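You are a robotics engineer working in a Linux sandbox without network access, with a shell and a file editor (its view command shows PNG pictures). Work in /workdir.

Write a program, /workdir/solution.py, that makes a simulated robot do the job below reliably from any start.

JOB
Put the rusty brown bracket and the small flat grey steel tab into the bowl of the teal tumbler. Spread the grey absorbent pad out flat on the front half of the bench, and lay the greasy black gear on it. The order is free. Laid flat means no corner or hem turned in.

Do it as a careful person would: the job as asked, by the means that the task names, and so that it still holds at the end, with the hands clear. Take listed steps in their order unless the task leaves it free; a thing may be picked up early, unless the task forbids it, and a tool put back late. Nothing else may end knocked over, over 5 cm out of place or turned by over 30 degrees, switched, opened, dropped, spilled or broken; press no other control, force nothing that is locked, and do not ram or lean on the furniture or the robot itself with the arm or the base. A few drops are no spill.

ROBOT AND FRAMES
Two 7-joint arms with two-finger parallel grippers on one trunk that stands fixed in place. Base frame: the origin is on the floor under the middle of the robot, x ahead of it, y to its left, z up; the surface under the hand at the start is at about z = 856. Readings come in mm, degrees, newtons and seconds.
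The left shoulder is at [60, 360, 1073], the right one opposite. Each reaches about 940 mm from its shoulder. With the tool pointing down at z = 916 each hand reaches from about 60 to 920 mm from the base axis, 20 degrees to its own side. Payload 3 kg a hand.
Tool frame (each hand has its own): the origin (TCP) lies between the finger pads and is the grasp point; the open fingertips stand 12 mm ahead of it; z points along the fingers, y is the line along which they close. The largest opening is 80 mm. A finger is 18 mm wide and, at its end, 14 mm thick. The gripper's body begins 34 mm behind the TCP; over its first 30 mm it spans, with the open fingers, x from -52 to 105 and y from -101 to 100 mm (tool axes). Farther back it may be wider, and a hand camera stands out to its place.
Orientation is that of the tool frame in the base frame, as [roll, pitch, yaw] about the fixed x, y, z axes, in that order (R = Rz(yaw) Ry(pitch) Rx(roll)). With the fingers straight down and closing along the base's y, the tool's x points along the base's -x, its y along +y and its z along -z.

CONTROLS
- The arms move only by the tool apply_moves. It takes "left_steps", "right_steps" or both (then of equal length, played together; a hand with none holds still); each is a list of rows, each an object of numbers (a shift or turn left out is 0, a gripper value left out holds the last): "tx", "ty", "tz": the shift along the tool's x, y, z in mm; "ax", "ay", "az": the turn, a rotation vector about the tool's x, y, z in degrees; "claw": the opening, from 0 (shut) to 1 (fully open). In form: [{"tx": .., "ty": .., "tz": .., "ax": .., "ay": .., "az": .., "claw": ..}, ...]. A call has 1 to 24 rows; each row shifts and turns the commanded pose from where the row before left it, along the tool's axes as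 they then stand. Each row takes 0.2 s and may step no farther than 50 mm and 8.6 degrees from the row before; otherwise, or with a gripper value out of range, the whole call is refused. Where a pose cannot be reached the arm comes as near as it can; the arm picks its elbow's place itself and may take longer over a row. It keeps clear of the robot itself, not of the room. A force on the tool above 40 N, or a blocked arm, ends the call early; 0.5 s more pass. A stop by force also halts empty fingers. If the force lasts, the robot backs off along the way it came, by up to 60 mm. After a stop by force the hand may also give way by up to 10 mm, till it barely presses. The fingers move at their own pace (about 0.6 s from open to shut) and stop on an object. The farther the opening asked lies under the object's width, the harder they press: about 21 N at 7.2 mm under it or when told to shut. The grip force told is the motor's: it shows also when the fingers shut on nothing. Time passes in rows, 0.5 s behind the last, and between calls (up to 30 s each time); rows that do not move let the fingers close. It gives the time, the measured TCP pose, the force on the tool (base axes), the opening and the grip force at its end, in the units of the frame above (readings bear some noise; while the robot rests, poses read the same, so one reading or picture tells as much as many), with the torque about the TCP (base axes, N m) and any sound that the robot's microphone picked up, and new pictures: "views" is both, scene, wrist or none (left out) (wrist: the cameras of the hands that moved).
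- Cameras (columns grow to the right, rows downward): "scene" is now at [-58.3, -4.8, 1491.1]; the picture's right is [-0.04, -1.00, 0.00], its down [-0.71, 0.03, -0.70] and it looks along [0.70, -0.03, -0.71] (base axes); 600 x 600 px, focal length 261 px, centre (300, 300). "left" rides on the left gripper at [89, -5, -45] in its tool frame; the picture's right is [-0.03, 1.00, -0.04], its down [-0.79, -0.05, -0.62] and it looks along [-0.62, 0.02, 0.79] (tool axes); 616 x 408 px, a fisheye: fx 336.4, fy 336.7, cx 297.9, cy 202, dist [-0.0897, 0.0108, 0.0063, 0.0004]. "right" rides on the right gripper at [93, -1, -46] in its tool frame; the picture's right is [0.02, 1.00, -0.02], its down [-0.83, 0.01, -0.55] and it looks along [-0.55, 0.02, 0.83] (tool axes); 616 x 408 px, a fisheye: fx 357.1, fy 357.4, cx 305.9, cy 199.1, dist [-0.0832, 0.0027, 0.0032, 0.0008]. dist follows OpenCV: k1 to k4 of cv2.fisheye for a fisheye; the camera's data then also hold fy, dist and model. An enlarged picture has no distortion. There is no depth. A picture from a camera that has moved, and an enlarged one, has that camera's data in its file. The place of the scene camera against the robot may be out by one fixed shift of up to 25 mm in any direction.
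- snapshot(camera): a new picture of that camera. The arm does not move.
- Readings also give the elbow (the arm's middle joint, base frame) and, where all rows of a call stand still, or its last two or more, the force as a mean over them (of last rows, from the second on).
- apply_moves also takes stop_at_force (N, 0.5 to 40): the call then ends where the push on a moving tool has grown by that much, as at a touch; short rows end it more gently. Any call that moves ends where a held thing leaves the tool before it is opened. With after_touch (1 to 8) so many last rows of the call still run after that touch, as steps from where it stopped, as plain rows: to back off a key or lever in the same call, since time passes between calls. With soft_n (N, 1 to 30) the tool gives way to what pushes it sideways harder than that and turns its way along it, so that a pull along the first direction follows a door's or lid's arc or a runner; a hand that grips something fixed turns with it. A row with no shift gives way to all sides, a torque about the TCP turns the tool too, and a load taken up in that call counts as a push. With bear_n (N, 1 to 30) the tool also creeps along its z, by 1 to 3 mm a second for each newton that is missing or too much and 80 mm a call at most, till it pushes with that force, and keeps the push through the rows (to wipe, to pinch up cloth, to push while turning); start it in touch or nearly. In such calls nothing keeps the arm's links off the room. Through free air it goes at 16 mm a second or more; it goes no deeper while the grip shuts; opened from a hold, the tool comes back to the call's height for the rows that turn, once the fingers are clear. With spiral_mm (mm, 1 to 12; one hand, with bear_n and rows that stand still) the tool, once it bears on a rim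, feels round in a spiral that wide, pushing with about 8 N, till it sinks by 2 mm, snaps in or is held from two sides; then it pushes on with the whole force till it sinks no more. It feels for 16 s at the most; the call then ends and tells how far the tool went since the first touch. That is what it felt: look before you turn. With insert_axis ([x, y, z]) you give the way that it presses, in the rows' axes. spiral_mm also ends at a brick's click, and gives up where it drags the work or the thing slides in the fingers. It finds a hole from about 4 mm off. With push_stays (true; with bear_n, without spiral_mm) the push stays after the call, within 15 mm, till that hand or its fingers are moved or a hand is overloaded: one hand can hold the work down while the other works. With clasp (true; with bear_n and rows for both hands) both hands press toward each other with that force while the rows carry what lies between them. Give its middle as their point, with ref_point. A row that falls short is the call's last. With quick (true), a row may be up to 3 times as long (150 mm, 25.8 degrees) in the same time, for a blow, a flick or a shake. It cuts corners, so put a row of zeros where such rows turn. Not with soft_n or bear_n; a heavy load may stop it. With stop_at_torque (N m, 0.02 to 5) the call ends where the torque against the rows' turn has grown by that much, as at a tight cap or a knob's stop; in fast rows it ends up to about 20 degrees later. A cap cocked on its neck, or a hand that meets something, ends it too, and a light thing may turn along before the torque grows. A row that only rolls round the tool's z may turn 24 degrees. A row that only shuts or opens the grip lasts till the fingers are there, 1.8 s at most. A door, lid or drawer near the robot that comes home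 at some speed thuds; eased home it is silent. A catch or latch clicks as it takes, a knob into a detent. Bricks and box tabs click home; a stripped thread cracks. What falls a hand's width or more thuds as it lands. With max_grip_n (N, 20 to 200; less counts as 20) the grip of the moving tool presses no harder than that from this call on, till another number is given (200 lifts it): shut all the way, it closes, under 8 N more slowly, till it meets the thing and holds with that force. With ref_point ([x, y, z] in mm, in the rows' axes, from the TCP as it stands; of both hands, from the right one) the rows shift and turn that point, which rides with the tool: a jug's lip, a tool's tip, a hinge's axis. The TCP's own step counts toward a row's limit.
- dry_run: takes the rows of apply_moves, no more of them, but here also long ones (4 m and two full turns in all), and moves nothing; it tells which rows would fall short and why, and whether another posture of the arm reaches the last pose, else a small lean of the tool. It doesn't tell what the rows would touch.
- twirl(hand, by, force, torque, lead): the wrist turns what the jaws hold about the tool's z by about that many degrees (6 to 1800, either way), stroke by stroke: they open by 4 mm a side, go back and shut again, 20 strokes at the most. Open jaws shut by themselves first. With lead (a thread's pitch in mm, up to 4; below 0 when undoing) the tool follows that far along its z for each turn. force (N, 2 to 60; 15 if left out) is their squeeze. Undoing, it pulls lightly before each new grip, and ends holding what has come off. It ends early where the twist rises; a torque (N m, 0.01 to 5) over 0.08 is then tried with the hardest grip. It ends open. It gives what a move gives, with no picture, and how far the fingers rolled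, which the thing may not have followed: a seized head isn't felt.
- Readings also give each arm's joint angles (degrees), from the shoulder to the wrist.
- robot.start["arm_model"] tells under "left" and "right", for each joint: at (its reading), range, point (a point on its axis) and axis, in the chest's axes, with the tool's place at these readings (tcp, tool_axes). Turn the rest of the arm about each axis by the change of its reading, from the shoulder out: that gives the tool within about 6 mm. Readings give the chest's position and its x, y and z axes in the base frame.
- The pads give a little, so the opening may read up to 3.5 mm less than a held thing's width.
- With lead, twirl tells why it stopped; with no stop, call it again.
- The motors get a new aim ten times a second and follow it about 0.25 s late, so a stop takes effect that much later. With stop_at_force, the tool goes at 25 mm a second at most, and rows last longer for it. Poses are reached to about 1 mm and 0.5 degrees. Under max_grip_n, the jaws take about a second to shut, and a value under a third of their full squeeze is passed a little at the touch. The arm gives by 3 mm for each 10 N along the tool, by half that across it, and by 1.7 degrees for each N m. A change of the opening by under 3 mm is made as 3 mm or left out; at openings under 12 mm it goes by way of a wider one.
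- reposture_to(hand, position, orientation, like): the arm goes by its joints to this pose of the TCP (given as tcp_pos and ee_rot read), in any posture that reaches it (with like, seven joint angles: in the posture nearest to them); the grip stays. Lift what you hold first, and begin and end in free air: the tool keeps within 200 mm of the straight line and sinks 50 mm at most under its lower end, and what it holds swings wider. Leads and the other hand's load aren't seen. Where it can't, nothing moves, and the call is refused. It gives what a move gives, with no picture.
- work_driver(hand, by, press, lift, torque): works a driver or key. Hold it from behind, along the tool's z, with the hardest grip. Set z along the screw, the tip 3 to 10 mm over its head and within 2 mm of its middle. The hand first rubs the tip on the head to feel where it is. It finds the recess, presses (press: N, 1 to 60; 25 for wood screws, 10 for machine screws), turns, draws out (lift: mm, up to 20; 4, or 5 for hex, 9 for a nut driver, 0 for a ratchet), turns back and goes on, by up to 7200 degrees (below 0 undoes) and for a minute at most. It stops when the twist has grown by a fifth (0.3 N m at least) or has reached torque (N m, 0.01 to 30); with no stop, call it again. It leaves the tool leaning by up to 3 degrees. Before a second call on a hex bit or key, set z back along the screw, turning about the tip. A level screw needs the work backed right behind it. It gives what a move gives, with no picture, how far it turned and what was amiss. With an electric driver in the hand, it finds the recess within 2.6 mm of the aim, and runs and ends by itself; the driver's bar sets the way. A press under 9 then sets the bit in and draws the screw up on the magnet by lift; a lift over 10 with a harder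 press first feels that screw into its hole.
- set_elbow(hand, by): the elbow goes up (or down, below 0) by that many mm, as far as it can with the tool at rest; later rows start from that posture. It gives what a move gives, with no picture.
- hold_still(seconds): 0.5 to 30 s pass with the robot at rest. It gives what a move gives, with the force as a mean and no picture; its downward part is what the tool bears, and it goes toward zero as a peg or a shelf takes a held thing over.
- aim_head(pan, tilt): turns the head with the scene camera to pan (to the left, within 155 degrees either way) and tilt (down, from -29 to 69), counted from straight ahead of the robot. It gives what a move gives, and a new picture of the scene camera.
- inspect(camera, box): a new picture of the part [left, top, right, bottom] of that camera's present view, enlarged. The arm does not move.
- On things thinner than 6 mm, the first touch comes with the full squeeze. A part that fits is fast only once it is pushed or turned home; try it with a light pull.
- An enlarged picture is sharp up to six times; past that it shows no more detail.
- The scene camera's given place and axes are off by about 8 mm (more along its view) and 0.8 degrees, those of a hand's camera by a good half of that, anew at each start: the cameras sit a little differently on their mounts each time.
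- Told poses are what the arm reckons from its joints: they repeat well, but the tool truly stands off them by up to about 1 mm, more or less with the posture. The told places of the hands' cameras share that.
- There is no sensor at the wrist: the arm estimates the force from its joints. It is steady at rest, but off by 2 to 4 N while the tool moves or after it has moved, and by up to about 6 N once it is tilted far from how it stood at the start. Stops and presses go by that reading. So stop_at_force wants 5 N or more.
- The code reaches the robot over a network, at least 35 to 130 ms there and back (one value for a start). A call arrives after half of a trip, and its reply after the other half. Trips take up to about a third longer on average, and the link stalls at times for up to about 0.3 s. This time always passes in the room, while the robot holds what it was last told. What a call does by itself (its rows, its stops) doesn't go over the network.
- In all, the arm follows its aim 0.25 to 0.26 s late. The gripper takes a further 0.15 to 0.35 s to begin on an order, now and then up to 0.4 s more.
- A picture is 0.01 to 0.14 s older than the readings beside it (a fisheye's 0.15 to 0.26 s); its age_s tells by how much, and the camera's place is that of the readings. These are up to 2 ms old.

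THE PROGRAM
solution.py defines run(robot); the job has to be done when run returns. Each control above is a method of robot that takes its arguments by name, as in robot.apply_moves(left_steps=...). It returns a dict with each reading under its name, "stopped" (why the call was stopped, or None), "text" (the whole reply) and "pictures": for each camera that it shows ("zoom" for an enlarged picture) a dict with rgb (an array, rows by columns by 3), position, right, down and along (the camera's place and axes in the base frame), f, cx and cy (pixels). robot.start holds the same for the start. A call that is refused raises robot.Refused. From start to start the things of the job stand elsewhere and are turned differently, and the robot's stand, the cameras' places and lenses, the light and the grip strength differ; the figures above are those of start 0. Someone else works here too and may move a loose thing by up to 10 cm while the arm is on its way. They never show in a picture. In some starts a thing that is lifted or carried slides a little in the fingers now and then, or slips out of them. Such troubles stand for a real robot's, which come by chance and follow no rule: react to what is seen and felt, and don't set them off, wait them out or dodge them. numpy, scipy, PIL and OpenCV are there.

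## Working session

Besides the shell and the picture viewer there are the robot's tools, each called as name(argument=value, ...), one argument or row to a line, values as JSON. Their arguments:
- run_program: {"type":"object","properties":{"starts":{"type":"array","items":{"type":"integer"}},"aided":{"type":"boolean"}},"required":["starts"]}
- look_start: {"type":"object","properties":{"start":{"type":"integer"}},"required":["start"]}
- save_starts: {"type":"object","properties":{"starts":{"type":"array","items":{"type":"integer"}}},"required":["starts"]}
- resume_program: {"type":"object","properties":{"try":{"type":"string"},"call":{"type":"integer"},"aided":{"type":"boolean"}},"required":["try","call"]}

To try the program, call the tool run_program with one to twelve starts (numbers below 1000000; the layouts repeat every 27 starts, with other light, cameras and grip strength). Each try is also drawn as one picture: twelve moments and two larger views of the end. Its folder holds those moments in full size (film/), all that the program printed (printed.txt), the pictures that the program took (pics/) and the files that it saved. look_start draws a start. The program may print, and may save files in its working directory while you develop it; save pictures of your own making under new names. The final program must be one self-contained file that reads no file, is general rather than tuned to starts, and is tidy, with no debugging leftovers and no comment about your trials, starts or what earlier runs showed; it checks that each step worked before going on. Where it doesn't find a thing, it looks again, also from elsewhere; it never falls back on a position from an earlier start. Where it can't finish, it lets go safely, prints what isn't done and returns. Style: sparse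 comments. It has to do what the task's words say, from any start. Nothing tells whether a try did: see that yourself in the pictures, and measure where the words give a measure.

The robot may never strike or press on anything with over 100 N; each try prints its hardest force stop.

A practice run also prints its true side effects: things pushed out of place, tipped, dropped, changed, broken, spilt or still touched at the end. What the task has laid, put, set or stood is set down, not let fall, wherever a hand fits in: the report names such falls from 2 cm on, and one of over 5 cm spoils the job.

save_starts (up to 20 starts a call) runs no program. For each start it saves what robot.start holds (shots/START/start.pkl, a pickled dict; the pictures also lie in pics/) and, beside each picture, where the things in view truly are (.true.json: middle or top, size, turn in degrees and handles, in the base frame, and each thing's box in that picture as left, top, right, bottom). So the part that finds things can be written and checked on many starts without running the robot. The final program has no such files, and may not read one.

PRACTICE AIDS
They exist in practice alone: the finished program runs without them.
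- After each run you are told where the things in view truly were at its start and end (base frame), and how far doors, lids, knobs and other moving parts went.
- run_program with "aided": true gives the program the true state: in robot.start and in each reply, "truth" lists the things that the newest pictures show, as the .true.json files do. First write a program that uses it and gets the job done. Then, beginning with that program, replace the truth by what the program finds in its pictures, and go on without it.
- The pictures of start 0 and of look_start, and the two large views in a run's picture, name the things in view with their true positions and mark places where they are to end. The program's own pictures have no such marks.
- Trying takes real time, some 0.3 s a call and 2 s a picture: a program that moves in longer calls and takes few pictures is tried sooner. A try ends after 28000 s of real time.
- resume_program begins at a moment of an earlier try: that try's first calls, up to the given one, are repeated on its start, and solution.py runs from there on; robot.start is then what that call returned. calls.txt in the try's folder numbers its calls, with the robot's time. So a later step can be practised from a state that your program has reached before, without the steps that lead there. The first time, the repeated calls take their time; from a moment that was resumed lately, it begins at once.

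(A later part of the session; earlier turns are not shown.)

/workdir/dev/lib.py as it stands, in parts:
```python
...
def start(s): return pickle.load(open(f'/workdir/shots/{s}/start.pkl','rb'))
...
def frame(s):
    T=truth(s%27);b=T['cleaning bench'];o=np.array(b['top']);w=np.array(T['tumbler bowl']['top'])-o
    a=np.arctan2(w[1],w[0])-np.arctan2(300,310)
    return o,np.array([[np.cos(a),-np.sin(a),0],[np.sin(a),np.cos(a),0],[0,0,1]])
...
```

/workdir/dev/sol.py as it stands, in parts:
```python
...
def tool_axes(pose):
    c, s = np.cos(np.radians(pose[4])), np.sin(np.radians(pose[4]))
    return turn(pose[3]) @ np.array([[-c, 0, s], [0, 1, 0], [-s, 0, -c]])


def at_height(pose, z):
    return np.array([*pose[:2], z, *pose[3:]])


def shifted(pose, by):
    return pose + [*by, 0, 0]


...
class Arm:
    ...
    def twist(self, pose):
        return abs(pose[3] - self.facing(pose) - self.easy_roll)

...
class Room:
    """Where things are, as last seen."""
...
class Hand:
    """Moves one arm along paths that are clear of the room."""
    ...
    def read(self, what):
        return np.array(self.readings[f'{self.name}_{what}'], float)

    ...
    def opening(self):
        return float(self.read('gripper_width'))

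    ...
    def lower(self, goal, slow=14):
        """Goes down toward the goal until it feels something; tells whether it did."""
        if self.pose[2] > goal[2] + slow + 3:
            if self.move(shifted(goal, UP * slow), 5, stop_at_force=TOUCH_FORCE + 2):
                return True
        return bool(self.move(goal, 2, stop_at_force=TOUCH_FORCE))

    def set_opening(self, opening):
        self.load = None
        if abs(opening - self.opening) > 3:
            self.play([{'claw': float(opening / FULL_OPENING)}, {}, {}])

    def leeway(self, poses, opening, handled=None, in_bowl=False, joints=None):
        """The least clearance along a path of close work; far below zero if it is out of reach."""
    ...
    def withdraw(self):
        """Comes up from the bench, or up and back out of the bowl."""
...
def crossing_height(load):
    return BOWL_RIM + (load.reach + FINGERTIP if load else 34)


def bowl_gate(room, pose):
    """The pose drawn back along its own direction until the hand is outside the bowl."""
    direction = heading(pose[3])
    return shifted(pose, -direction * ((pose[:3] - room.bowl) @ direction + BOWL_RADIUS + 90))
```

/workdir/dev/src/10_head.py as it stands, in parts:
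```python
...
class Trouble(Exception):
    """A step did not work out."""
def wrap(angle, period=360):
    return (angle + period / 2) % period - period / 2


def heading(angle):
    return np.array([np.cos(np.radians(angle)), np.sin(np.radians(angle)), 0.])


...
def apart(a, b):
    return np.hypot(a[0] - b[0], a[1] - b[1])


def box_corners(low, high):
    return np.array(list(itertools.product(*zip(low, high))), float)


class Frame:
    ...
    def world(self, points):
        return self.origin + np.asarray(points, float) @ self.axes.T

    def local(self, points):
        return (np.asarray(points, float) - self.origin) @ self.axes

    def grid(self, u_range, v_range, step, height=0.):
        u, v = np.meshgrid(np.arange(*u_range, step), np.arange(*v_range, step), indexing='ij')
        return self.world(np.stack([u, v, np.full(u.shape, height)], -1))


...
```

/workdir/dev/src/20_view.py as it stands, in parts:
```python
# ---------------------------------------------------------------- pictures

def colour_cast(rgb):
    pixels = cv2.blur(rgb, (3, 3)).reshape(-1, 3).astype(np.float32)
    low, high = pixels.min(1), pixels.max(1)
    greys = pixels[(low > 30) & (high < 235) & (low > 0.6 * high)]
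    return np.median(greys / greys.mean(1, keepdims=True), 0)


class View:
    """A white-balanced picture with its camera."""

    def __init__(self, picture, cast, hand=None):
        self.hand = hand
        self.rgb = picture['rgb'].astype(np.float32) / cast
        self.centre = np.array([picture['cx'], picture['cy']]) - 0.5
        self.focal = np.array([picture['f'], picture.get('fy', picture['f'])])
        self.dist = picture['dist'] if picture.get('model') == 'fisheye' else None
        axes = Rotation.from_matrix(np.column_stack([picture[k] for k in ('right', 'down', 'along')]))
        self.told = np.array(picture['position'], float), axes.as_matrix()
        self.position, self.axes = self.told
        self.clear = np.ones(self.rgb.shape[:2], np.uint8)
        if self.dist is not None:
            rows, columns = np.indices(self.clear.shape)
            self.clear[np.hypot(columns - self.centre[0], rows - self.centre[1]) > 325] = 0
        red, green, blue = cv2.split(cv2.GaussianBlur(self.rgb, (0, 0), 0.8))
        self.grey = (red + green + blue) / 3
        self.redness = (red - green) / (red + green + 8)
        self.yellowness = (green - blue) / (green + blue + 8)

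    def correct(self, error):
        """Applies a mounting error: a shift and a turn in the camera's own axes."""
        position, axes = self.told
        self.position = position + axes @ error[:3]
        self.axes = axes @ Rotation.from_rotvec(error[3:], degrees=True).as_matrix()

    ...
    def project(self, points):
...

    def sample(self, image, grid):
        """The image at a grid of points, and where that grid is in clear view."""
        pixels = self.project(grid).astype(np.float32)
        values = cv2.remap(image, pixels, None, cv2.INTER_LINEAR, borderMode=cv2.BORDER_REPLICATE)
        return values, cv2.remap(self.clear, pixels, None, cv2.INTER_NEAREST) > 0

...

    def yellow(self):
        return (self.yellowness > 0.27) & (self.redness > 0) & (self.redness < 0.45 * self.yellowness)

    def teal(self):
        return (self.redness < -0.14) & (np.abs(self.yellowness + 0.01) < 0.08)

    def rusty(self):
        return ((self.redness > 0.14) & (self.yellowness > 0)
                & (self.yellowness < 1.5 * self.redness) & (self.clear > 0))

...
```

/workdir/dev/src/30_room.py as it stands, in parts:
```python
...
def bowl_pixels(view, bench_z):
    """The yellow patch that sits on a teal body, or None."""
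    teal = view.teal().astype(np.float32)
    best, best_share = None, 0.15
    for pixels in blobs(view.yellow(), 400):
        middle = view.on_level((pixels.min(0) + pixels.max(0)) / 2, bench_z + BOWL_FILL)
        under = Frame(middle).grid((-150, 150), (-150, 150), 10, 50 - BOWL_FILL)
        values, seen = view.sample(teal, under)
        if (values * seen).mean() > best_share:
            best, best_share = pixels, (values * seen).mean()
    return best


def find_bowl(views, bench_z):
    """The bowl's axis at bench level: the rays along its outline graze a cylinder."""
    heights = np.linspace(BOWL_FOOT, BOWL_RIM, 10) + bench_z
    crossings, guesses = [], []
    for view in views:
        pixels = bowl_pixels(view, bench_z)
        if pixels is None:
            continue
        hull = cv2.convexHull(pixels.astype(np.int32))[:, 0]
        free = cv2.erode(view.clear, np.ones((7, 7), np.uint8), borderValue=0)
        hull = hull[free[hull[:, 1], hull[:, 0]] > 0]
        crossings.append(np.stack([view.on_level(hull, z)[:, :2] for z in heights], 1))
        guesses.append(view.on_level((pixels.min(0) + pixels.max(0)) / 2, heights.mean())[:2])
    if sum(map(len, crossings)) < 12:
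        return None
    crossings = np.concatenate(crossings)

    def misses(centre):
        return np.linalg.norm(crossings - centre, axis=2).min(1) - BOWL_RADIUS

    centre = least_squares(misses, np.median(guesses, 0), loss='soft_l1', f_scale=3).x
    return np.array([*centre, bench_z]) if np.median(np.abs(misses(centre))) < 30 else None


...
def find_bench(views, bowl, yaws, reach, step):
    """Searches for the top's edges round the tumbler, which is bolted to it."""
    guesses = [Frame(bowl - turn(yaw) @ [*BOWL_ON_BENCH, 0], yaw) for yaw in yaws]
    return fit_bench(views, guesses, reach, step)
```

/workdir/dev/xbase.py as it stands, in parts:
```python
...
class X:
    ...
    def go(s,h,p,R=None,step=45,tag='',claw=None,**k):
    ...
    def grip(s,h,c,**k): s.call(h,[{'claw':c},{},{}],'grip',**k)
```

```bash
cd /workdir/dev; python - <<'E'
s=open('src/20_view.py').read()
a=s.index("        self.clear = np.ones(");b=s.index("        red, green, blue = cv2.split")
s=s[:a]+"""        self.clear = np.ones(self.rgb.shape[:2], bool)
        if self.dist is not None:
            rows, columns = np.indices(self.clear.shape)
            self.clear = np.hypot(columns - self.centre[0], rows - self.centre[1]) < 325
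"""+s[b:]
a=s.index("    def sample(");b=s.index("    def yellow(")
s=s[:a]+'''    def sample(self, image, grid, clear=None):
        """The image at a grid of points, and where that grid is in clear view."""
        pixels = self.project(grid).astype(np.float32)
        values = cv2.remap(image.astype(np.float32), pixels, None, cv2.INTER_LINEAR,
                           borderMode=cv2.BORDER_REPLICATE)
        clear = self.clear if clear is None else clear
        return values, cv2.remap(clear.astype(np.uint8), pixels, None, cv2.INTER_NEAREST) > 0

    def hits(self, origin, axes, boxes):
        """The pixels that look at any of these boxes, given in a frame of their own."""
        height, width = self.clear.shape
        rays = self.rays(np.stack(np.meshgrid(np.arange(1.5, width, 4), np.arange(1.5, height, 4)), -1))
        rays, eye = rays @ axes + 1e-9, (self.position - origin) @ axes
        hit = np.zeros(rays.shape[:2], bool)
        for box in boxes:
            spans = (np.array(box) - eye)[:, None, None] / rays
            hit |= np.maximum(spans.min(0).max(2), 0) < spans.max(0).min(2)
        return cv2.resize(hit.astype(np.uint8), (width, height)) > 0

    def hide_gripper(self, tcp, axes, opening):
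        half = opening / 2
        finger = np.array([((-14, half - 10, -12), (14, half + 24, 19)),
                           ((-15, half - 4, -40), (15, half + 44, -4))])
        palm = (-25, -110, -45), (25, 110, -27)
        self.clear &= ~self.hits(tcp, axes, [*finger, *finger * [1, -1, 1], palm])

'''+s[b:]
s=s.replace("& (self.clear > 0))","& self.clear)").replace("cast, hand=None):\n        self.hand = hand","cast, camera=None):\n        self.camera = camera")
open('src/20_view.py','w').write(s)
s=open('src/30_room.py').read()
s=s.replace("view.teal().astype(np.float32)","view.teal()").replace("cv2.erode(view.clear,","cv2.erode(view.clear.astype(np.uint8),")
open('src/30_room.py','w').write(s)
E
cat > src/40_parts.py <<'EOF'
# ---------------------------------------------------------------- finding the things

class Part(Frame):
    """A thing as seen: the middle of its footprint, its turn, its size and the face it lies on."""

    def __init__(self, origin, yaw, size=(0, 0), face='flat'):
        super().__init__(origin, yaw)
        self.size, self.face = np.array(size, float), face

    def corners(self):
        return self.world(box_corners((*-self.size / 2, 0), (*self.size / 2, 0))[::2])


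EOF
cat > src/70_job.py <<'EOF'
# ---------------------------------------------------------------- the job

# A way to hold a part: the fingertips' place and the tool's turns in the part's frame, the width
# held, the opening on approach, the radius of the load about the fingertips, and a cost.
Hold = namedtuple('Hold', 'name face tips yaws width opening reach cost')
HOLDS = [
    Hold('tab', 'flat', (4, 0, 0), [0], 30, 56, 34, 0),
    Hold('tab', 'flat', (-4, 0, 0), [180], 30, 56, 34, 0),
    Hold('gear', 'flat', (0, 0, 15), range(0, 360, 20), 32, 60, 42, 0),
    Hold('bracket', 'leg', (0, -18, 15), [0, 180], 4, 36, 50, 0),
    Hold('bracket', 'leg', (0, -18, 15), [-20, 20, 160, 200], 4, 40, 50, 60),
    Hold('bracket', 'leg', (0, -17, 6), [90, 270], 50, 76, 50, 100),
    Hold('bracket', 'end', (6, -18, 26), [0, 180], 4, 30, 52, 0),
    Hold('bracket', 'end', (-18, 6, 26), [90, 270], 4, 30, 52, 0),
    Hold('bracket', 'edges', (0, 0, 8), [90, 270], 50, 76, 45, 0),
]
PAD_GOAL_U, PAD_HEM = 155, 26
CAMERA_IN_TOOL, LINE_OF_SIGHT = np.array([91, 0, -45]), np.array([-0.45, 0, 0.89])


def tips_at(hand, point, yaw, lean):
    """The pose that has the fingertips over the point, with their lowest edge at its height."""
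    pose = hand.arm.pose(point, yaw, lean)
    return shifted(pose, UP * 9 * abs(np.sin(np.radians(lean))) - FINGERTIP * tool_axes(pose)[:, 2])


def effort(hand, pose):
    stretch = abs(apart(pose, hand.arm.shoulder) - 550) / 10
    return stretch + max(0, hand.arm.twist(pose) - 70) / 2 + 15 * hand.parked


def cheapest_first(options):
    return [option[1:] for option in sorted(options, key=lambda option: option[0])]


class Job:
    def __init__(self, robot):
        self.robot, self.readings = robot, dict(robot.start)
        self.casts = {name: colour_cast(picture['rgb']) for name, picture in robot.start['pictures'].items()}
        self.mount_errors = {}
        self.room, self.hands = None, []
        self.last_seen = {}

    # ------------------------------------------------------------ looking

    def view(self, camera, reply):
        view = View(reply['pictures'][camera], self.casts[camera], camera)
        view.correct(self.mount_errors.get(camera, np.zeros(6)))
        if camera in HANDS:
            tcp, angles, opening = (self.readings[f'{camera}_{what}']
                                    for what in ('tcp_pos', 'ee_rot', 'gripper_width'))
            view.hide_gripper(tcp, Rotation.from_euler('xyz', angles, degrees=True).as_matrix(), opening)
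        return view

    def look(self, hand):
        return self.view(hand.name, self.robot.snapshot(camera=hand.name))

    def look_at(self, target, distance, swing=0, lean=0):
        """A hand camera's view of the target, from as near to the asked direction as is free."""
        options = []
        for hand, more_swing, more_lean, scale in itertools.product(
                self.hands, range(-100, 101, 25), (0, 15, -15, 30), (1, 0.8, 1.25)):
            angles = self.room.bench.yaw + swing + more_swing, lean + more_lean
            offset = tool_axes([0, 0, 0, *angles]) @ (CAMERA_IN_TOOL + LINE_OF_SIGHT * distance * scale)
            pose = hand.arm.pose(target - offset, *angles)
            cost = abs(more_swing) + 2 * abs(more_lean) + 100 * abs(scale - 1)
            if pose[2] > self.room.z + HOVER:
                options.append((cost + effort(hand, pose), hand, pose))
        for hand, pose in cheapest_first(options):
            if hand.leeway([pose], FULL_OPENING) > 15 and hand.try_travel(pose):
                hand.set_opening(FULL_OPENING)
                return self.look(hand)
        raise Trouble('no hand can get a view of that place')

    def find_workplace(self):
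        views = [self.view(camera, self.robot.start) for camera in self.robot.start['pictures']]
        bowl = find_bowl(views, BENCH_ROUGH_Z)
        for pan in (0, 45, -45, 90, -90):
            if bowl is None:
                views.append(self.view('scene', self.robot.aim_head(pan=pan, tilt=45)))
                bowl = find_bowl(views, BENCH_ROUGH_Z)
        if bowl is None:
            raise Trouble('the tumbler is nowhere to be seen')
        self.room = Room(find_bench(views, bowl, np.arange(-70, 71, 2), 48, 4), bowl)
        left, right = self.hands = [Hand(name, self.robot, self.readings, self.room) for name in HANDS]
        left.other, right.other = right, left

    def sweep(self, v, swing=0):
        """Three views of one end of the bench."""
        return [self.look_at(self.room.bench.world([u, v, 0]), distance, swing + side, lean)
                for u, distance, side, lean in ((170, 380, -50, 0), (330, 560, 0, 20), (170, 380, 50, -15))]

    def survey(self):
        self.find_workplace()
        self.measure(self.sweep(-280) + self.sweep(280))

    def look_into_bowl(self):
        """Notes which of the two parts are to be seen in the bowl."""
        room = self.room
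        options = [(effort(hand, pose) + pose[4], hand, pose) for hand in self.hands
                   for pose in self.poses_over_bowl(hand, np.zeros(3), room.z + crossing_height(None))]
        for hand, pose in cheapest_first(options):
            gate = bowl_gate(room, pose)
            if hand.leeway([gate, pose], FULL_OPENING) > 8 and hand.try_travel(gate):
                hand.set_opening(FULL_OPENING)
                hand.go(pose, 30, 12)
                self.note_bowl([self.look(hand)])
                return

    def note_bowl(self, views):
        for name in ('bracket', 'tab'):
            part = self.find(name, views, self.room.bowl + UP * BOWL_FILL, BOWL_RADIUS - 25)
            if part:
                self.room.parts[name] = part

    def search(self, name):
        """Looks for a thing: where it was last, in the bowl, and over the whole bench."""
        room = self.room
        room.parts[name] = None
        spot = self.last_seen.get(name)
        if spot is not None and self.look_closely(name, spot):
            return
        if name in ('bracket', 'tab'):
            self.look_into_bowl()
        for swing, v in itertools.product((0, 25), (280, -280)):
            if room.parts[name]:
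                return
            part = self.find(name, self.sweep(v, swing), room.bench.world([300, v, 0]), 450)
            if part:
                self.look_closely(name, part.origin, swing)
        if not room.parts[name]:
            raise Trouble(f'the {name} is nowhere to be seen')

    def look_closely(self, name, spot, swing=0):
        spot = np.array([*spot[:2], self.room.z])
        distance = 340 if name == 'pad' else 250
        views = [self.look_at(spot, distance, swing + side, -10) for side in (-40, 40)]
        self.room.parts[name] = self.find(name, views, spot, 180)
        return self.room.parts[name]

    def located(self, name):
        if not self.room.parts.get(name):
            self.search(name)
        return self.room.parts[name]

    def lose(self, name, spot):
        self.room.parts[name], self.last_seen[name] = None, spot

    # ------------------------------------------------------------ choosing poses

    def poses_over_bowl(self, hand, middle, z):
        """Poses that have this point of the tool over the near half of the bowl, the best first.

        The shelf leaves no room for an upright hand, so it leans in with its camera outside the rim.
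        """
        bowl, facing = self.room.bowl, hand.arm.facing(self.room.bowl)
        options = []
        for lean, side, share, radius in itertools.product(
                (16, 21, 26, 31, 36), (38, -38, 60, -60, 0), (1, 0.65, 0.3, 0), (60, 68, 76)):
            yaw = facing + side * share
            point = bowl - heading(facing + side) * radius - tool_axes([0, 0, 0, yaw, lean]) @ middle
            cost = lean + abs(abs(side) - 38) + radius / 3 - 2 * share
            options.append((cost, hand.arm.pose(np.array([*point[:2], z]), yaw, lean)))
        return [pose for pose, in cheapest_first(options)]

    def way_into_bowl(self, hand, hold, middle):
        """The gate, the pose over the bowl and the lowest pose in it; None if there is no way."""
        room = self.room
        inside = [part.origin for name, part in room.parts.items() if name != hold.name and self.in_bowl(name)]
        for over in self.poses_over_bowl(hand, middle, room.z + crossing_height(hold)):
            if any(apart(over[:3] + tool_axes(over) @ middle, other) < 64 for other in inside):
                continue
            palm_edge = tool_axes(over) @ [14.5, 0, -34]
            way = [bowl_gate(room, over), over, at_height(over, room.z + BOWL_RIM - palm_edge[2])]
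            if hand.leeway(way[::-1], hold.width + 12, hold.name, in_bowl=True) > hand.WORK_GAP:
                return way
        return None

    def grasps(self, name, part):
        """The ways in which a hand can take the part without touching anything else."""
        options = []
        for hand, hold in itertools.product(self.hands, HOLDS):
            if (hold.name, hold.face) == (name, part.face):
                for yaw, lean in itertools.product(hold.yaws, (0,) if name == 'tab' else (0, 12, 22, 30, -12)):
                    pose = tips_at(hand, part.world(hold.tips), part.yaw + yaw, lean)
                    options.append((hold.cost + 2 * abs(lean) + effort(hand, pose), hand, hold, pose))
        no_way = set()
        for hand, hold, pose in cheapest_first(options):
            hover = at_height(pose, self.room.z + HOVER)
            if (hand, hold.tips) in no_way or hand.leeway([pose, hover], hold.opening, name) < 8:
                continue
            if name == 'gear' or self.way_into_bowl(hand, hold, self.middle_in_tool(name, part, pose)):
                yield hand, hold, pose
            else:
                no_way.add((hand, hold.tips))

    @staticmethod
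    def middle_in_tool(name, part, pose):
        return (part.origin + UP * BULK[name][1] / 2 - pose[:3]) @ tool_axes(pose)

    def free_spots(self, name, near):
        """Places on the bench's front half away from the other things and the pad's way."""
        room = self.room
        spots = room.bench.grid((80, 241), (-480, 481), 40).reshape(-1, 3)
        for spot in sorted(spots, key=lambda spot: apart(spot, near)):
            others = [room.parts[other].origin for other in BULK if other != name and room.parts.get(other)]
            if all(apart(spot, other) > 120 for other in others) and not self.in_way_of_pad(spot, 70):
                yield spot

    def in_way_of_pad(self, point, radius):
        pad = self.room.parts.get('pad')
        if not pad:
            return False
        sides = self.room.bench.local(pad.corners())[:, 1]
        return sides.min() - radius < self.room.bench.local(point)[1] < sides.max() + radius

    # ------------------------------------------------------------ handling

    def slide_tab_clear(self):
        """Draws the tab under a fingertip to where the hand has room to pinch it."""
        room, tab = self.room, self.room.parts['tab']
        spots = (spot for spot in self.free_spots('tab', tab.origin)
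                 if apart(spot, tab.origin) > 60 and any(self.grasps('tab', Part(spot, tab.yaw))))
        options = []
        for hand, yaw, lean in itertools.product(self.hands, range(0, 360, 20), (0, 12, 22, 32, -12)):
            pose = tips_at(hand, tab.origin + UP * 3, yaw, lean)
            options.append((2 * abs(lean) + effort(hand, pose), hand, pose))
        for spot in itertools.islice(spots, 6):
            for hand, pose in cheapest_first(options):
                if hand.can_drag(pose, spot - tab.origin, 0, 'tab') and hand.try_travel(hand.hover(pose)):
                    self.lose('tab', spot)
                    hand.drag(pose, spot - tab.origin, 0)
                    return
        raise Trouble('no hand can get at the tab')

    def approach(self, name):
        """Brings a hand over the part and checks its place from there. None if it is in the bowl."""
        room, doubted = self.room, None
        for _ in range(5):
            part = self.located(name)
            if self.in_bowl(name):
                return None
            for hand, hold, pose in self.grasps(name, part):
                if hand.try_travel(hand.hover(pose)):
                    break
            else:
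                if name != 'tab':
                    raise Trouble(f'no hand can get at the {name}')
                self.slide_tab_clear()
                continue
            hand.set_opening(FULL_OPENING)
            seen = self.find(name, [self.look(hand)], part.origin, 14, part)
            if not seen and doubted and apart(doubted.origin, part.origin) < 6:
                seen = part
            if not seen:
                doubted = part
                self.lose(name, part.origin)
                continue
            room.parts[name] = seen
            pose = np.r_[seen.world(part.local(pose[:3])), pose[3] + wrap(seen.yaw - part.yaw), pose[4]]
            if hand.leeway([hand.hover(pose), pose], hold.opening, name, from_here=True) > hand.WORK_GAP:
                return hand, hold, pose
        raise Trouble(f'the {name} could not be pinned down')

    def pick(self, hand, hold, pose):
        """Takes the part and returns where its middle is in the tool frame."""
        room, part = self.room, self.room.parts[hold.name]
        self.lose(hold.name, part.origin)
        hand.set_opening(hold.opening)
        hand.go(at_height(pose, room.z + BULK[hold.name][1] + 28), 20, 2)
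        if hold.name == 'tab':
            touched = hand.lower(shifted(pose, -UP * 6))
            if not touched or hand.pose[2] > pose[2] + 6:
                raise Trouble('the fingers did not come down on the bench')
        else:
            hand.lower(pose, 6)
            if hand.pose[2] > pose[2] + 6:
                raise Trouble('the fingers met something on the way down')
        hand.grip(hold, bearing_down=hold.name == 'tab')
        middle = self.middle_in_tool(hold.name, part, hand.pose)
        hand.go(at_height(hand.pose, room.z + 65), 12)
        return middle

    def set_down(self, hand, spots, lean, height):
        """Sets the load down on the first of these spots that the hand can get to."""
        hold = hand.load
        for spot in spots:
            poses = [tips_at(hand, spot + UP * hold.tips[2], hand.yaw + swing, lean)
                     for swing in range(-180, 180, 20)]
            for pose in sorted(poses, key=lambda pose: abs(pose[3] - hand.yaw)):
                over = at_height(pose, self.room.z + 65)
                if hand.leeway([pose, hand.hover(pose)], hold.opening, hold.name) > 8 and hand.try_travel(over):
                    if not hand.lower(shifted(pose, -UP * 8), 20):
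                        raise Trouble(f'the {hold.name} did not touch down')
                    self.lose(hold.name, spot)
                    hand.set_opening(hold.opening)
                    hand.withdraw()
                    return True
        return False

    def put_aside(self, hand):
        spots = itertools.islice(self.free_spots(hand.load.name, hand.pose), 25)
        if not self.set_down(hand, spots):
            raise Trouble('there is no free place within reach')


EOF
```

```text
(no output)
```

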